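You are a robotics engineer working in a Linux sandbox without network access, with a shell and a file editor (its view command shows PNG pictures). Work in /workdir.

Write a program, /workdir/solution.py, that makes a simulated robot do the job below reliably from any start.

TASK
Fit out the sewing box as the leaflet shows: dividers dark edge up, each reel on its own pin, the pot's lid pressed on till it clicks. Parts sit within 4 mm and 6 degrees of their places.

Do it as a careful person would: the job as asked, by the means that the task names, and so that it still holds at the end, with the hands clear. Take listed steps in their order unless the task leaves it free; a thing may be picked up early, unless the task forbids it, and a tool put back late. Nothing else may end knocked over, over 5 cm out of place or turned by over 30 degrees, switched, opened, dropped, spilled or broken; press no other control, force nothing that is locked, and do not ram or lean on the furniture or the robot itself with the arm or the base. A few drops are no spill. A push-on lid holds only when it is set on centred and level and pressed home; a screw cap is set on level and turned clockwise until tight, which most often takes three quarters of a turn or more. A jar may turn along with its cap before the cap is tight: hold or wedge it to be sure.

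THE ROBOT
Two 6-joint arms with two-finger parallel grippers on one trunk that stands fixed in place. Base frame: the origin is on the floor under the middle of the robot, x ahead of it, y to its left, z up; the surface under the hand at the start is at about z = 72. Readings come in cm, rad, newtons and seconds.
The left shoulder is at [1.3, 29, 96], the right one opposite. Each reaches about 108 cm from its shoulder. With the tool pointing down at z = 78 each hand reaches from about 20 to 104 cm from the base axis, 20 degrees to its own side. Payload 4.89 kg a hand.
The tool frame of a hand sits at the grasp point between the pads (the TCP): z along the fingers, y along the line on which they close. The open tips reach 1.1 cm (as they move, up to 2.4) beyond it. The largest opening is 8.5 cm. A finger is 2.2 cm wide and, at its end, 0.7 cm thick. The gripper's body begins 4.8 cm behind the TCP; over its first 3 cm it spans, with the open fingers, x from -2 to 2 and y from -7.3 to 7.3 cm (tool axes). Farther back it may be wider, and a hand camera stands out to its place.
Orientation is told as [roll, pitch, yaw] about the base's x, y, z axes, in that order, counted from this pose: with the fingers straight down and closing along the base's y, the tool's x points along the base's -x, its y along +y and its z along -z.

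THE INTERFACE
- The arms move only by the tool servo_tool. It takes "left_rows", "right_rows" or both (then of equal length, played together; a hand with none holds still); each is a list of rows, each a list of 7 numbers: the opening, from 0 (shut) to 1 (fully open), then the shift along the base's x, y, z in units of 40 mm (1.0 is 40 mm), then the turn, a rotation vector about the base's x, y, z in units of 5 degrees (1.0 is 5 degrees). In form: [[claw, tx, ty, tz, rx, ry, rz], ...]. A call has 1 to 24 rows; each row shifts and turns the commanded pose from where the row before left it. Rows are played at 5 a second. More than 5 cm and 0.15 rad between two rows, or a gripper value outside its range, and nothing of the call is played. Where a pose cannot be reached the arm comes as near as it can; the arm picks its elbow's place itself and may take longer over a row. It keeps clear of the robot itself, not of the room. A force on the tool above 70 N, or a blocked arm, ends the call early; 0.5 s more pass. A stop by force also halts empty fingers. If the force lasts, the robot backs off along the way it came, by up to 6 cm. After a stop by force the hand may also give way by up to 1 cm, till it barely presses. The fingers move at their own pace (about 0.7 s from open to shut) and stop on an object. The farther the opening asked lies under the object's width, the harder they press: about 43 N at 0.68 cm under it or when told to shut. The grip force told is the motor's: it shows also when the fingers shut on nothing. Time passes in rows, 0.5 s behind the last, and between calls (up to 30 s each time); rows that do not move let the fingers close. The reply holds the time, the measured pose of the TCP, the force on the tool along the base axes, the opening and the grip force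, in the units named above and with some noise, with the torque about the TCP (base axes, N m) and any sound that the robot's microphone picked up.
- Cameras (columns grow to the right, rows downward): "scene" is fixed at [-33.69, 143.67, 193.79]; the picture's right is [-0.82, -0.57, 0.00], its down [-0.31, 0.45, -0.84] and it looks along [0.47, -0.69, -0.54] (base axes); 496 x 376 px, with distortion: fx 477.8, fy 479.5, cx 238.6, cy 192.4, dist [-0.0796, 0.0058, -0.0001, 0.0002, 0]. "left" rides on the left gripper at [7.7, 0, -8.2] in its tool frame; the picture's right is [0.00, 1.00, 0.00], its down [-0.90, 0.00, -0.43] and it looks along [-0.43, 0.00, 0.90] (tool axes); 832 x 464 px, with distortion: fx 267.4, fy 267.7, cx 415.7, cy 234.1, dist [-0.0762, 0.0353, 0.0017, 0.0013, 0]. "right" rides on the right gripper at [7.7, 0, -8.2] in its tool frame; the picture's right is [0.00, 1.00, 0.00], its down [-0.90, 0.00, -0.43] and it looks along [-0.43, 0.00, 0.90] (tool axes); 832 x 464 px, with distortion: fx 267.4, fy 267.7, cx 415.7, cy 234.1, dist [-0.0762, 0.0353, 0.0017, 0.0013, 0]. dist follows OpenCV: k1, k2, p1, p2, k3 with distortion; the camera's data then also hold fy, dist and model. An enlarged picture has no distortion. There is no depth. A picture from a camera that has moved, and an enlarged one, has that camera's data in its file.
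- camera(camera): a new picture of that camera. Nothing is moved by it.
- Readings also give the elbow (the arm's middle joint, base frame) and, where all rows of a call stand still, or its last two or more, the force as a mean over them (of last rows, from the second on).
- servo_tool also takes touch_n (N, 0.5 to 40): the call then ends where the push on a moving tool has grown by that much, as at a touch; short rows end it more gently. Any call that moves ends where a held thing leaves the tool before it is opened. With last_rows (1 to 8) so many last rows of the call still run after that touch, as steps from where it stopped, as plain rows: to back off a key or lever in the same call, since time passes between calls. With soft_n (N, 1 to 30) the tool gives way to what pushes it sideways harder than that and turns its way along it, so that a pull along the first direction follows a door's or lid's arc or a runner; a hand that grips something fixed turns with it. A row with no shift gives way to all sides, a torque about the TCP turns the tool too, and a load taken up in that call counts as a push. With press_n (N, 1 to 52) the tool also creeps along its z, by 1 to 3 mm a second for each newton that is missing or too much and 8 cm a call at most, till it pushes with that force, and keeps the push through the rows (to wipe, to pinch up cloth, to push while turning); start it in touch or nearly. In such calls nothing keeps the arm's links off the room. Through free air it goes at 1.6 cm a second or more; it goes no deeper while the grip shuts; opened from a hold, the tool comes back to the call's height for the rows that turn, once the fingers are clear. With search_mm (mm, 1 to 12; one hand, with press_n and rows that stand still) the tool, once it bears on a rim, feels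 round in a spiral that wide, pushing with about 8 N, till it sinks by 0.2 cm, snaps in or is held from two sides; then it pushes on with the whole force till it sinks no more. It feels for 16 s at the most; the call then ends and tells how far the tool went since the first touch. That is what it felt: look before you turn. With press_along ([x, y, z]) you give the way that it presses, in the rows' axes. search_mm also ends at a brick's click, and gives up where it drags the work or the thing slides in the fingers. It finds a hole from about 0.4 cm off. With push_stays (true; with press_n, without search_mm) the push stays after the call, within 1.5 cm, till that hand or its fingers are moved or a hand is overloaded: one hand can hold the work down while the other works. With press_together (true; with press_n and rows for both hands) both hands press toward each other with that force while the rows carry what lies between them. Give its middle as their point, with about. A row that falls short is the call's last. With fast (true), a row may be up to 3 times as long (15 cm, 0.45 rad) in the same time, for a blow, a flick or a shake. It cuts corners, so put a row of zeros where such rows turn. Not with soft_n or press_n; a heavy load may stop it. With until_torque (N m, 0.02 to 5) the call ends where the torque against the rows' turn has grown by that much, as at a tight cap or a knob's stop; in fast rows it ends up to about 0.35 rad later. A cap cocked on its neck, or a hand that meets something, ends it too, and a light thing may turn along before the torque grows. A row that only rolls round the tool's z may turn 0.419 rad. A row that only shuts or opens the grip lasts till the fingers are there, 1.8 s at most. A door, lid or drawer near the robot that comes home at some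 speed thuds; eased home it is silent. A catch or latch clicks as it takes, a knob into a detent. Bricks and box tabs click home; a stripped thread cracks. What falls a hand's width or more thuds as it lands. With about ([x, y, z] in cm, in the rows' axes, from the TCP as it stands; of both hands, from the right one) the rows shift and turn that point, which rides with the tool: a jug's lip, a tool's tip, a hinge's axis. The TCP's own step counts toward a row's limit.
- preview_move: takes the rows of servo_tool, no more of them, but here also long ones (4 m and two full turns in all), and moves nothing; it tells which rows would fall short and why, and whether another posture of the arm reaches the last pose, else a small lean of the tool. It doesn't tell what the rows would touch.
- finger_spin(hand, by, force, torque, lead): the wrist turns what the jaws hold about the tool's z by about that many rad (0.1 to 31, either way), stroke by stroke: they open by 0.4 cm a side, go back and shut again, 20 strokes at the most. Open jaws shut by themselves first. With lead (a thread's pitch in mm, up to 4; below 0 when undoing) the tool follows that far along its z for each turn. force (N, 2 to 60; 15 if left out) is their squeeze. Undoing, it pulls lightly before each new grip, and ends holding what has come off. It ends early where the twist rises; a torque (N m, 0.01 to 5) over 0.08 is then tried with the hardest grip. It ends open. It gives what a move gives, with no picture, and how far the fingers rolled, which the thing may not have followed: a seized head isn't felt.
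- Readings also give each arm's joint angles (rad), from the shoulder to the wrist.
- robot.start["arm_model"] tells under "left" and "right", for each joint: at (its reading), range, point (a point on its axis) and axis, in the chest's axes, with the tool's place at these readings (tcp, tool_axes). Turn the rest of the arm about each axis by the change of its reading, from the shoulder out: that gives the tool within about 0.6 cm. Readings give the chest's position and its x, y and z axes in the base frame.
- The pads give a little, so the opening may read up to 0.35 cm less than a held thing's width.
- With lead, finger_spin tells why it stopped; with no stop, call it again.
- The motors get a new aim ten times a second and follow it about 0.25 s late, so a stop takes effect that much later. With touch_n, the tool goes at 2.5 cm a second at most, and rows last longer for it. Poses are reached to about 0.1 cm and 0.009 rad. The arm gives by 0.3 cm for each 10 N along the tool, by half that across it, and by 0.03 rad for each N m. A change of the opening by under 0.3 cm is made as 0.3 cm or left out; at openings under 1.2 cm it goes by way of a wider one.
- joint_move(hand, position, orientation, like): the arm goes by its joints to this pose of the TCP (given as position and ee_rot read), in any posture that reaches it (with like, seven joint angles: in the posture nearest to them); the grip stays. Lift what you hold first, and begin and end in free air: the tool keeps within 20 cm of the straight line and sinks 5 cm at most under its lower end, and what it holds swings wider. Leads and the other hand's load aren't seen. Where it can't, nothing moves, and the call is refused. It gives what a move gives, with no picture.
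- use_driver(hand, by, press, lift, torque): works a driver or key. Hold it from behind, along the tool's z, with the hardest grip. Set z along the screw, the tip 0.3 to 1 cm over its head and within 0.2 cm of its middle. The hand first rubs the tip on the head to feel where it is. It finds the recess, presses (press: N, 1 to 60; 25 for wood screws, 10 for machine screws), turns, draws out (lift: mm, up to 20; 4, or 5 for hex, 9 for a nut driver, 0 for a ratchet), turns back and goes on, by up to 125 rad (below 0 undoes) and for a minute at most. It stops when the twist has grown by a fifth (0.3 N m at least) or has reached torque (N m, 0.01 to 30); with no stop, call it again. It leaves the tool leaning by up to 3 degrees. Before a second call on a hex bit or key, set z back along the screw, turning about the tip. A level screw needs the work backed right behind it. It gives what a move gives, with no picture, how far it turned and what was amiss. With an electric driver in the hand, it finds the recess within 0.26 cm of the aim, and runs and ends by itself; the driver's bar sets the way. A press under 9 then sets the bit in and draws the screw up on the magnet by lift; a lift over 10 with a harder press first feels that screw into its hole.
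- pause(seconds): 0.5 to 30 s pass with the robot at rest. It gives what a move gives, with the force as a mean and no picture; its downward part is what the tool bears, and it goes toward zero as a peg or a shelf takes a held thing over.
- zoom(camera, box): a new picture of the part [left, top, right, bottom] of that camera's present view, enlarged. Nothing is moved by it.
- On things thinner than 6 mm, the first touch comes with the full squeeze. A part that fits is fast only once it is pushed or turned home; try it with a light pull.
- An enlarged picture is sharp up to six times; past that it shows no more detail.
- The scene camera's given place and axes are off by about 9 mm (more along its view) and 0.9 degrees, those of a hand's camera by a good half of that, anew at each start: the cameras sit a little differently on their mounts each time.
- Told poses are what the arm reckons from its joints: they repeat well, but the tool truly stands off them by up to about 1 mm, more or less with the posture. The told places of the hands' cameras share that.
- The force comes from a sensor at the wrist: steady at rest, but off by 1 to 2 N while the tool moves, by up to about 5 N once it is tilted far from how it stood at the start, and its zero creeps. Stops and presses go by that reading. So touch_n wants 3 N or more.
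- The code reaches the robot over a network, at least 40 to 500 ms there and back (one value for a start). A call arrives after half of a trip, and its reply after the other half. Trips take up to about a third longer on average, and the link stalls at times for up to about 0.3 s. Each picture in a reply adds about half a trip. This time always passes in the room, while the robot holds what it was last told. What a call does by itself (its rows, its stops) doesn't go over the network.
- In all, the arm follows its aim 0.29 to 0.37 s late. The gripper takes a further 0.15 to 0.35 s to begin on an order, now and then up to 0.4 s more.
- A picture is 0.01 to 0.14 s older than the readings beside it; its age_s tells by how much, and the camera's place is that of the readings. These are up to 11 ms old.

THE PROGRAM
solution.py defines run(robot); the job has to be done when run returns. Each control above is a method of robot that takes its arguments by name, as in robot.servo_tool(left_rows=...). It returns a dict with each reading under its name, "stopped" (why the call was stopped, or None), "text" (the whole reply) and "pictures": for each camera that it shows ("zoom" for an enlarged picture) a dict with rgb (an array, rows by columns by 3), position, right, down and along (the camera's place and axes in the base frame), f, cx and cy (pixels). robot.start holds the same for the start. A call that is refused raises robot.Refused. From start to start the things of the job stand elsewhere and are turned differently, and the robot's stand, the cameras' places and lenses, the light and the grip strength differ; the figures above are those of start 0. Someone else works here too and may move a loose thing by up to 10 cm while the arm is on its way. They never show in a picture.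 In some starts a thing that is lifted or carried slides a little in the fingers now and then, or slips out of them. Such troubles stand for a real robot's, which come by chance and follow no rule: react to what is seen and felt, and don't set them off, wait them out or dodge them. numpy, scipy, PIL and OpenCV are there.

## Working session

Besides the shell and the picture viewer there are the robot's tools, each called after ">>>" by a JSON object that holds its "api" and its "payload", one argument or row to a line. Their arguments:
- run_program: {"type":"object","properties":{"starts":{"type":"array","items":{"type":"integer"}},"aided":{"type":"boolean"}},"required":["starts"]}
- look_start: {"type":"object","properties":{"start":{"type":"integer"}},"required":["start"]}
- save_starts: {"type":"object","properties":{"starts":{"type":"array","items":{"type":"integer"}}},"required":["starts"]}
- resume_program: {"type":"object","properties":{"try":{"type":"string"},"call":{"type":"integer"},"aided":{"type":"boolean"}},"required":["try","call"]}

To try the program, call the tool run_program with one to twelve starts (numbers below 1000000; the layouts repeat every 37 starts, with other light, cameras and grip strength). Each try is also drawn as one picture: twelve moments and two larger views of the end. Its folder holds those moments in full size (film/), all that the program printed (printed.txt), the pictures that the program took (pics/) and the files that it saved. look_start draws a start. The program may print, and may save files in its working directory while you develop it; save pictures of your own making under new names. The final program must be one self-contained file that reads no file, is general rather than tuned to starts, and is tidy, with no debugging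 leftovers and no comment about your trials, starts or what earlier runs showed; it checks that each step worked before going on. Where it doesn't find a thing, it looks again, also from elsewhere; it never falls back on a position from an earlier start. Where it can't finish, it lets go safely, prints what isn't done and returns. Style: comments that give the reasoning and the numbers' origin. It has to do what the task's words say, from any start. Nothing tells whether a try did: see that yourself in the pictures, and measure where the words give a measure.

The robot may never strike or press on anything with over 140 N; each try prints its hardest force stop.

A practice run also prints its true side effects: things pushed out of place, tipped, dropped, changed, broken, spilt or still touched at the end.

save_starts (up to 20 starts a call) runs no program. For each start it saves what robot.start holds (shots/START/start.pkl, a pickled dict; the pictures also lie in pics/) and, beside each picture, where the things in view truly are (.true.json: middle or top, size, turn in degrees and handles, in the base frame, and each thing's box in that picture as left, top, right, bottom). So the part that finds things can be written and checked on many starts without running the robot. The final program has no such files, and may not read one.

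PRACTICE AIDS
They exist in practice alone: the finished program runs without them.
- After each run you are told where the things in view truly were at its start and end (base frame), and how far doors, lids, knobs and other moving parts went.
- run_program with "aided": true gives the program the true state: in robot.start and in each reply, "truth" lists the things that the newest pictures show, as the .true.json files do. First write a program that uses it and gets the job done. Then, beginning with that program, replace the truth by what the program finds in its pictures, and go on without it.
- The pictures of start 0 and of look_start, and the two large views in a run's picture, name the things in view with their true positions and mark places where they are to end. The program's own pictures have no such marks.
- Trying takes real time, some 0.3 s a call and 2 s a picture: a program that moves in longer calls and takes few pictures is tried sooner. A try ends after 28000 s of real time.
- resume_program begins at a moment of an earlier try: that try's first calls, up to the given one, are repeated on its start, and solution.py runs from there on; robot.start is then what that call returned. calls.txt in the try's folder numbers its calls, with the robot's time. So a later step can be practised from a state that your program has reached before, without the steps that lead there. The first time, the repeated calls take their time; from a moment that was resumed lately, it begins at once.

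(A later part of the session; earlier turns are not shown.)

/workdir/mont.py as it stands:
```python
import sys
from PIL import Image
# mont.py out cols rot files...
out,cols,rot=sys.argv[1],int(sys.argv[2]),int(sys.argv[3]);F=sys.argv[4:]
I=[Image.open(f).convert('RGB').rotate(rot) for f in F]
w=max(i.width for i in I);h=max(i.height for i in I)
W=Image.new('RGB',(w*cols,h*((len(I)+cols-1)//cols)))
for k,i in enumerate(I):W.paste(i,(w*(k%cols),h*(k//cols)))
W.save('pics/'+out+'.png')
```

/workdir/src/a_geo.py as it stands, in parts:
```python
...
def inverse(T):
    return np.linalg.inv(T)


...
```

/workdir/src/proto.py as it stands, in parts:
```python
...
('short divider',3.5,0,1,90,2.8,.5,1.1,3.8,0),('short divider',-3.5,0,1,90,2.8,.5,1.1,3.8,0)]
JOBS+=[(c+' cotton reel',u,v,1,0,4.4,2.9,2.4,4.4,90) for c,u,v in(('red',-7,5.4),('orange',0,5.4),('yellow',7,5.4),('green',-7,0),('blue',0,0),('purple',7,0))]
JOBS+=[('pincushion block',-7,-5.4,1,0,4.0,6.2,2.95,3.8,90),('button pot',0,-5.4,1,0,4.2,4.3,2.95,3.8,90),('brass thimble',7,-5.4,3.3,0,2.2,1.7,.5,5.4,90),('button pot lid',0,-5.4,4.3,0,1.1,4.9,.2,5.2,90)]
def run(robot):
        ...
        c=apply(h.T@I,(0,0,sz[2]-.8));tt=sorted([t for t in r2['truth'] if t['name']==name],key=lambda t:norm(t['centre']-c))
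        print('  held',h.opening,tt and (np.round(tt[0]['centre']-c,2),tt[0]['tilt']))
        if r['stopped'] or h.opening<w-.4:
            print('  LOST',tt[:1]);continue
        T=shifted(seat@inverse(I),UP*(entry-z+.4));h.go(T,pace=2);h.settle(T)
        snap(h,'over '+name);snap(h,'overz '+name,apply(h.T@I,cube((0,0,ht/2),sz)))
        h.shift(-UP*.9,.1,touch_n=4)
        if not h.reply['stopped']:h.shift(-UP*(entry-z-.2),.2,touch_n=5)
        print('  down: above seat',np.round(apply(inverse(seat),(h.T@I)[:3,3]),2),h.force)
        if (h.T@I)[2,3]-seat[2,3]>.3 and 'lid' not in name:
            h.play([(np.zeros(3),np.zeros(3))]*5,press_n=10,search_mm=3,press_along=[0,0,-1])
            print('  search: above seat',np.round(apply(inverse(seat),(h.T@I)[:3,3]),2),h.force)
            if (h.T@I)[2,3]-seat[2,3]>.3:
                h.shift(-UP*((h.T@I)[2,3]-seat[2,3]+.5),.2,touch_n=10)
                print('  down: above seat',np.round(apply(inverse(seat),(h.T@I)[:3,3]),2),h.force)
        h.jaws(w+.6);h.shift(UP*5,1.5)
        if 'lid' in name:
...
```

```bash
cd /workdir; for s in 1 2 4 8 24 36; do echo "=== $s"; grep -v settle runs/007_start$s/printed.txt | grep -v "changed by as much" | sed -e 's/; the commanded pose.*//' -e 's/array//' -e "s/'name': //; s/'size.*'yaw'/yaw/; s/'foot_top.*//" -e 's/stopped in row//; s/above seat//; s/tool went since the first touch//; s/it sank and bears again, or is held from two sides/sank/; s/(\(left\|right\) hand)//; s/ cotton reel//' -e 's/\] \[[^]]*\]$/]/; s/\(grip [0-9.]* [0-9.]*\).*/\1/' | tr -s ' ' | awk '/^ /{printf "|%s",$0;next}{printf "\n%s",$0}' | head -13 | tail -11 | cut -c1-420 > /tmp/o$s; head -4 /tmp/o$s; tail -7 /tmp/o$s | grep -E "MOVED|LOST|search|SHORT|heard"; done; head -1 runs/007_start1/printed.txt; grep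 -h "held [0-9]" runs/007_start*/printed.txt | grep -E "0\.[2-9]|[1-9]\)$" | grep -E "\[.*(0\.[2-9]|0\.1[5-9]|[1-9]\.).*\]|[1-9]\)$"
```

```text
=== 1
long divider left lean 0 t 69.5 60.1 75.5| grip 0.48 28.7| held 0.48 (([ 0. , -0.01, 0.06]), 0)| down: [0.07 0.08 1.54]| 108.2 ['the left : [-0.31, 0.02, 0.03]', ' 5 : sank| search: [ 0.07 -0.22 1.51]| down: [ 0.06 -0.22 1.51]| result [0.1 2.5 1. ] 8 -91.0
long divider left lean 0 t 114.8 60.1 71.3| MOVED [72.4 16.3 72.5] {'long divider', 'centre': [81.2, 16.6, 73.9], yaw: -88.0, 'tilt': 0, | grip 0.48 29.5| held 0.48 (([ 0.04, 0.04, -0.02]), 0)| down: [-0.06 -0.03 2.74]| 158.3 ['the left : [-0.02, -0.03, 0.05]']| search: [ 0.04 -0. 1.53]| down: [ 0.11 -0.1 1.54]| result [ 0.1 -2.8 1. ] 8 -89.0
short divider left lean 0 t 165.5 56.0 75.6| grip 0.48 29.8| BOX MOVED {'sewing box', 'centre': [71.6, -11.1, 74.7], yaw: -91.0, 'tilt': 0, | held 0.48 (([-0. , 0.04, -0.01]), 0)| SHORT [ 71.64 -14.54 80.12] [ 71.5485203 -14.5995972 79.66 ] 75.94906828186915| down: [-0.03 -0.01 3.09]| 216.5 ['the left : [-0.43, 0.05, -0.19]']| search: [-0.51 0.02 2.9 ]| down: [-0.47 0.04 2.62]| result [ 3.31 -0.44 2.2 ] 14 4.0
short divider left lean 0 t 223.4 56.0 71.3| MOVED [68. 16.1 72.5] {'short divider', 'centre': [76.8, 16.4, 73.9], yaw: -88.0, 'tilt': 0, | grip 0.48 30.0| BOX MOVED {'sewing box', 'centre': [71.0, -10.7, 74.7], yaw: -92.0, 'tilt': 0, | held 0.48 (([-0.03, 0.05, -0.04]), 0)| down: [-0.07 0.01 1.65]| 271.1 ['the left : [-0.27, 1.06, -0.6]']| search: [-0.44 1.08 1.03]| down: [-0.44 1.04 0.96]| result [-4.49 -0.26 1.7 ]
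red right lean 0 t 287.3 64.0 69.4| grip 2.92 18.4| BOX MOVED {'sewing box', 'centre': [69.6, -3.8, 74.7], yaw: -73.0, 'tilt': 0, | held 2.92 (([ 0. , -0.03, -0.03]), 1)| down: [-0.06 -0.05 2.01]| 336.1 ['the right : [-0.02, -0.03, -0.22]']| search: [-0.04 0.1 1.75]| down: [-0.03 -0.08 1.68]| result [-8.44 5.93 0.3 ] 90 -75.0
orange right lean 0 t 342.8 58.7 68.6| grip 2.92 17.8| BOX MOVED {'sewing box', 'centre': [70.0, -3.8, 74.7], yaw: -75.0, 'tilt': 0, | held 2.92 (([0.06, 0.01, 0.02]), 0)| down: [ 0.04 0.01 -0.02]| result [-0.08 5.51 1. ] 0 -77.0
yellow right lean 0 t 372.0 64.1 67.4| grip 2.92 18.6| held 2.92 (([-0. , -0.07, 0.04]), 0)| down: [-0.01 -0.05 2.85]| 406.2 ['the right : [0.3, -0.13, -1.03]', ' 5 : sank| search: [-0.1 0.22 1.75]| down: [-0.1 0.24 1.68]| result [7.18 5.53 2.7 ] 8 -69.0
green right lean 0 t 412.7 65.2 65.8| grip 2.92 18.3| held 2.92 (([-0.04, -0.01, -0.02]), 0)| down: [-0. 0.09 3.33]| 451.5 ['the right : [-0.07, -0.09, -0.65]']| search: [ 0.03 -0.04 2.64]| down: [ 0.03 -0.04 2.56]| result [-7.13 -1.09 3. ] 31 -68.0
blue right lean 0 t 457.8 57.8 63.6| grip 2.92 20.7| held 2.92 (([-0.02, -0.03, -0.04]), 0)| down: [-0.04 -0.07 3.26]| 500.7 ['the right : [0.26, 0.43, -0.4]']| search: [-0.32 0.17 2.86]| down: [-0.35 0.21 2.87]| result [-3.2 4.69 0.3 ] 90 -48.0
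purple right lean 0 t 506.8 64.4 62.0| grip 2.92 18.1| held 2.92 (([ 0.07, -0.08, 0.06]), 0)| down: [-0.01 -0.02 2.94]| 549.4 ['the right : [-0.02, 0.07, -2.16]', ' 5 : sank| search: [-0.12 -0.01 0.76]| down: [-0.12 -0.01 0.7 ]| result [7.06 0.08 1.7 ] 4 -82.0
pincushion block right lean 0 t 555.7 51.5 60.7| grip 6.22 18.5| held 6.22 (([ 0.02, -0.04, -0.51]), 1)| down: [ 0.04 -0.02 0.67]| 600.9 ['the right : [-0.27, -0.03, -0.12]']| search: [-0. -0.32 0.54]| down: [-0.09 -0.33 0.55]| result [-6.96 -5.9 4.3 ] 3 -75.0
=== 2
long divider left lean 0 t 45.8 21.1 29.5| grip 0.48 23.5| held 0.48 (([-0.1 , 0.07, 0.05]), 0)| down: [ 0.07 -0.01 0.02]| result [-0. 2.69 1. ] 0 -45.0
long divider left lean 0 t 92.7 21.1 24.6| MOVED [25. 69.5 72.5] {'long divider', 'centre': [31.2, 75.7, 73.9], yaw: -45.0, 'tilt': 0, | grip 0.48 22.4| held 0.48 (([-0.06, 0.03, 0.02]), 0)| down: [ 0.01 -0. -0.02]| result [-0.07 -2.76 1. ] 0 -45.0
short divider left lean 0 t 132.5 16.4 29.0| grip 0.48 22.9| held 0.48 (([0.03, 0.01, 0.02]), 0)| down: [0.01 0.04 1.17]| 180.9 ['the left : [0.03, -0.04, -0.25]']| search: [-0. -0.02 -0.27]| result [ 3.46 -0.07 1. ] 0 45.0
short divider left lean 0 t 187.2 16.4 25.3| MOVED [21.8 66.4 72.5] {'short divider', 'centre': [28.1, 72.6, 73.9], yaw: -45.0, 'tilt': 0, | grip 0.48 22.5| held 0.48 (([-0.09, -0.05, 0.02]), 0)| down: [ 0.04 0.02 -0. ]| result [-3.54 0. 1. ] 0 45.0
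pincushion block left lean 0 t 485.5 38.6 18.8| grip 6.21 18.8| held 6.21 (([ 0.06, 0.05, -0.57]), 0)| down: [0.02 0.04 0.63]| 522.5 ['the left : [-0.36, -0.02, -0.24]', ' 5 : sank| search: [-0.15 -0.2 0.38]| down: [-0.14 -0.17 0.37]| result [-7.21 -5.52 1. ] 0 -45.0
=== 4
long divider right lean 0 t 43.1 54.1 35.0| grip 0.49 41.8| held 0.49 (([ 0.05, 0.05, -0.02]), 0)| down: [-0.03 -0.02 0.01]| result [-0. 2.69 1. ] 0 -135.0
long divider right lean 0 t 76.4 54.1 30.9| MOVED [ 69.4 -26.2 72.5] {'long divider', 'centre': [75.5, -32.5, 73.9], yaw: -136.0, 'tilt': 0, | grip 0.49 41.3| held 0.49 (([ 0.09, 0.06, -0.03]), 0)| down: [-0.03 -0.04 2.76]| 111.3 ['the right : [-0.1, -0.1, -1.4]', ' 5 : sank| search: [-0.04 -0. 1.31]| down: [-0.04 0.01 1.31]| result [-0. -2.69 1. ] 8 -135.0
short divider right lean 0 t 118.4 51.9 30.6| grip 0.49 40.9| held 0.49 (([0.05, 0.05, 0.07]), 0)| down: [0.04 0.03 2.73]| 153.8 ['the right : [-0.22, 0.12, -0.93]', ' 5 : sank| search: [-0.01 -0.01 1.76]| down: [-0.01 -0.01 1.74]| result [3.54 0. 2.2 ] 2 -45.0
short divider right lean 0 t 160.7 51.9 35.4| MOVED [ 66.3 -23. 72.5] {'short divider', 'centre': [72.4, -29.3, 73.9], yaw: -136.0, 'tilt': 0, | grip 0.49 41.6| held 0.49 (([0.02, 0.03, 0.04]), 0)| down: [ 0.01 -0.07 3.13]| 186.1 ['the right : [-0.01, -0.04, -0.85]', ' 5 : sank| search: [-0.02 -0.03 2.25]| down: [-0. -0.03 2.2 ]| result [-3.39 0. 2.1 ] 5 -45.0
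pincushion block right lean 0 t 411.4 18.1 34.7| grip 6.2 25.4| held 6.2 (([ 0.05, -0.05, -0.06]), 0)| down: [ 0.05 -0.02 1.93]| 449.1 ['the right : [0.06, 0.3, -0.54]', ' 5 : sank| search: [ 0.15 -0.01 1.34]| down: [ 0.12 -0.01 1.33]| result [-7.07 -5.37 1. ] 0 -135.0
=== 8
long divider left lean 0 t 60.4 66.3 78.6| grip 0.48 40.0| held 0.48 (([-0.06, -0.01, -0.01]), 0)| down: [-0.01 0.03 0.01]| result [0. 2.7 1. ] 0 -90.0
long divider left lean 0 t 88.7 66.3 73.8| MOVED [81.8 26.5 72.5] {'long divider', 'centre': [90.6, 26.5, 73.9], yaw: -90.0, 'tilt': 0, | grip 0.48 40.6| held 0.48 (([-0.07, -0. , 0.01]), 0)| down: [-0. 0.03 0.01]| result [-0. -2.7 1. ] 0 -90.0
short divider left lean 0 t 116.9 62.0 78.0| grip 0.48 40.2| held 0.48 (([-0.09, 0.02, -0.03]), 0)| down: [-0.05 0.05 2.65]| 146.0 ['the left : [0.14, -0.04, -0.82]', ' 5 : sank| search: [-0.09 0.01 1.7 ]| down: [-0. -0. 1.68]| result [3.5 0. 1.7] 8 0.0
short divider left lean 0 t 152.8 62.0 74.5| MOVED [77.4 26.5 72.5] {'short divider', 'centre': [86.2, 26.5, 73.9], yaw: -90.0, 'tilt': 0, | grip 0.48 40.6| held 0.48 (([-0.09, 0.01, -0.02]), 0)| down: [-0.03 -0.04 2.67]| 179.0 ['the left : [0.17, 0.01, -0.91]', ' 5 : sank| search: [-0.06 0.01 1.7 ]| down: [-0.04 0.01 1.7 ]| result [-3.5 0. 1.7] 7 0.0
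=== 24
long divider left lean 10 t 60.1 66.4 78.8| grip 0.47 41.5| held 0.47 (([-0.02, 0.03, -0.01]), 0)| down: [-0.02 -0.03 -0.01]| result [0. 2.7 1. ] 0 -90.0
long divider left lean 0 t 94.8 67.5 76.5| MOVED [81.8 21.5 72.5] {'long divider', 'centre': [90.6, 21.5, 73.9], yaw: -90.0, 'tilt': 0, | grip 0.47 41.9| held 0.47 (([ 0.04, 0.01, -0.04]), 0)| down: [ 0. -0.01 -0.01]| result [-0. -2.7 1. ] 0 -90.0
short divider left lean 5 t 130.6 62.6 78.8| grip 0.47 41.5| held 0.47 (([-0.01, -0.03, 0.02]), 0)| down: [ 0.03 -0.03 1.19]| 172.8 ['the left : [-0.07, 0.53, 0.04]']| search: [-0.19 0.53 0.04]| result [ 3. -0.1 1. ] 0 3.0
short divider left lean 0 t 178.8 63.2 76.9| MOVED [77.4 21.5 72.5] {'short divider', 'centre': [86.2, 21.5, 73.9], yaw: -90.0, 'tilt': 0, | grip 0.47 40.8| BOX MOVED {'sewing box', 'centre': [81.7, -5.0, 74.7], yaw: -87.0, 'tilt': 0, | held 0.47 (([-0. , -0. , -0.04]), 0)| down: [ 0.01 0.02 -0.02]| result [-3.5 0.08 1. ] 0 3.0
pincushion block right lean 0 t 418.9 62.5 71.6| grip 6.2 17.2| held 6.2 (([0.05, 0.04, 0.01]), 0)| down: [-0.01 -0.05 2.79]| 448.0 ['the right : [0.18, 0.0, -2.95]', ' 5 : sank| search: [ 0.01 0.2 -0.2 ]| result [-6.98 -5.24 1. ] 0 -87.0
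=== 36
long divider left lean 0 t 44.2 22.3 27.8| grip 0.48 27.2| held 0.48 (([-0. , 0.04, 0.02]), 0)| down: [-0.01 0.07 0.02]| result [-0.03 2.76 1. ] 0 -47.0
long divider left lean 0 t 85.3 22.3 22.6| MOVED [21.4 73. 72.5] {'long divider', 'centre': [27.6, 79.3, 73.9], yaw: -45.0, 'tilt': 0, | grip 0.48 27.8| held 0.48 (([ 0.04, -0.05, 0.04]), 0)| down: [-0.01 0.02 -0. ]| result [ 0.02 -2.62 1. ] 0 -47.0
short divider left lean 0 t 127.5 17.9 26.7| grip 0.48 27.6| held 0.48 (([-0.06, 0.06, 0.04]), 0)| down: [ 0.05 -0.01 1.17]| 169.4 ['the left : [-0.28, -0.19, -0.08]', ' 5 : sank| search: [-0.27 0.03 -0.13]| result [ 3.55 -0.3 1. ] 0 43.0
short divider left lean 0 t 174.7 17.9 23.9| MOVED [18.3 69.9 72.5] {'short divider', 'centre': [24.5, 76.2, 73.9], yaw: -45.0, 'tilt': 0, | grip 0.48 27.8| BOX MOVED {'sewing box', 'centre': [40.8, 54.5, 74.7], yaw: -47.0, 'tilt': 0, | held 0.48 (([0.07, 0.1 , 0.02]), 0)| down: [ 0.01 -0.05 2.65]| 217.8 ['the left : [0.15, -0.33, -0.12]', ' 5 : sank| search: [-0.06 -0.36 1.55]| down: [-0.06 -0.35 1.54]| result [-3.1
red left lean 0 t 229.0 51.1 28.4| grip 2.92 17.5| BOX MOVED {'sewing box', 'centre': [41.0, 54.3, 74.7], yaw: -47.0, 'tilt': 0, | held 2.92 (([ 0.02, 0.13, -0. ]), 1)| down: [ 0.01 -0.02 0.02]| result [-6.98 5.42 1. ] 0 -47.0
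pincushion block left lean 0 t 451.7 34.5 17.5| grip 6.2 17.4| held 6.2 (([0.05, 0.03, 0.03]), 0)| down: [0.02 0.02 0.94]| 495.1 ['the left : [-0.35, -0.45, -0.15]', ' 5 : sank| search: [ 0.26 -0.39 0.77]| down: [ 0.34 -0.38 0.74]| result [-6.66 -5.68 1. ] 0 -45.0
[(array([ 6.01, 41.99, 95.99]), np.float64(81.69343504275585), np.float64(-13.401361), np.float64(10.005426999999997), np.float64(24.198495)), (array([  6.01, -42.01,  95.99]), np.float64(81.6919976580369), np.float64(13.400504000000003), np.float64(10.000097999999998), np.float64(24.212168))]
  held 2.92 (array([ 0.  , -0.03, -0.03]), 1)
  held 6.22 (array([ 0.02, -0.04, -0.51]), 1)
  held 6.21 (array([ 0.06,  0.05, -0.57]), 0)
  held 2.92 (array([ 0.02,  0.13, -0.  ]), 1)
```

```bash
cd /workdir; cat > data.py <<'E'
import pickle,glob,json,numpy as np,cv2,os
def load(run):
    R=pickle.load(open(run+'/rec.pkl','rb'))
    F=sorted((f for f in glob.glob(run+'/pics/*.png') if not os.path.basename(f).startswith('000_')),key=lambda f:int(os.path.basename(f).split('_')[0]))
    if len(F)!=len(R):print('count',run,len(F),len(R))
    for r,f in zip(R,F):r['file']=f
    return R
def rgb(r):return cv2.imread(r['file'])[...,::-1].copy()
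E
cat src/a_geo.py > t.py; cat >> t.py <<'E'
from data import *
np.set_printoptions(precision=4,suppress=True,linewidth=150)
fs=[]
for s in (1,2,4,8,24,36):
    R=load(f'runs/007_start{s}')
    for h in('left','right'):
        M=[]
        for r in R:
            if r['hand']!=h:continue
            p=r['pic'];C=np.eye(4);C[:3]=np.array([p['right'],p['down'],p['along'],p['position']]).T
            m=inverse(r['T'])@C;M.append(np.r_[m[:3,3],m[:3,2],m[0,0]])
        p=[r['pic'] for r in R if r['hand']==h][0]
        print(s,h,len(M),np.mean(M,0),np.std(M,0).max().round(3),p['f'],p['fy'],p['cx'],p['cy'],p['dist'][:2])
R=load('runs/007_start2');print(R[0]['keys'][-4:])
print(' '.join(r['file'] for r in R if r['tag'].startswith('over') and not any(c in r['tag'] for c in('orange','yellow','green','blue','purple'))),file=open('/tmp/f','w'))
E
python3 t.py; F=($(cat /tmp/f)); python3 mont.py a 2 180 ${F[@]:2:4} ${F[@]:8:6}
```

```text
1 left 47 [ 7.7848 -0.1204 -7.9536 -0.4294 -0.0004  0.9031 -0.0006] 0.02 267.4 267.7 415.7 234.1 [-0.0762  0.0353]
1 right 94 [ 7.7092  0.0633 -8.1489 -0.4295  0.0005  0.9031 -0.0006] 0.02 267.4 267.7 415.7 234.1 [-0.0762  0.0353]
2 left 122 [ 7.6861 -0.124  -8.0049 -0.4302  0.0006  0.9027  0.0007] 0.021 267.4 267.7 415.7 234.1 [-0.0762  0.0353]
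2 right 1 [ 7.6937  0.08   -8.1354 -0.429  -0.0002  0.9033  0.0003] 0.0 267.4 267.7 415.7 234.1 [-0.0762  0.0353]
4 left 1 [ 7.68   -0.146  -7.9997 -0.4327 -0.0007  0.9016  0.0002] 0.0 267.4 267.7 415.7 234.1 [-0.0762  0.0353]
4 right 124 [ 7.7101  0.0618 -8.1502 -0.4322  0.0006  0.9018  0.0007] 0.021 267.4 267.7 415.7 234.1 [-0.0762  0.0353]
8 left 45 [ 7.6221 -0.1231 -7.8671 -0.4305 -0.0004  0.9026 -0.0011] 0.021 267.4 267.7 415.7 234.1 [-0.0762  0.0353]
8 right 90 [ 7.7103  0.0716 -8.1504 -0.4304 -0.0004  0.9027 -0.0012] 0.02 267.4 267.7 415.7 234.1 [-0.0762  0.0353]
24 left 41 [ 7.6813 -0.1187 -8.0041 -0.4299 -0.0003  0.9029 -0.0005] 0.024 267.4 267.7 415.7 234.1 [-0.0762  0.0353]
24 right 92 [ 7.7092  0.0665 -8.1465 -0.4301  0.0005  0.9028 -0.0002] 0.018 267.4 267.7 415.7 234.1 [-0.0762  0.0353]
36 left 122 [ 7.6871 -0.1193 -8.0031 -0.4314 -0.0002  0.9021 -0.0002] 0.023 267.4 267.7 415.7 234.1 [-0.0762  0.0353]
36 right 1 [ 7.7227  0.11   -8.1492 -0.4327 -0.0007  0.9016 -0.0001] 0.0 267.4 267.7 415.7 234.1 [-0.0762  0.0353]
['text', 'taken', 'truth', 'pictures']
```

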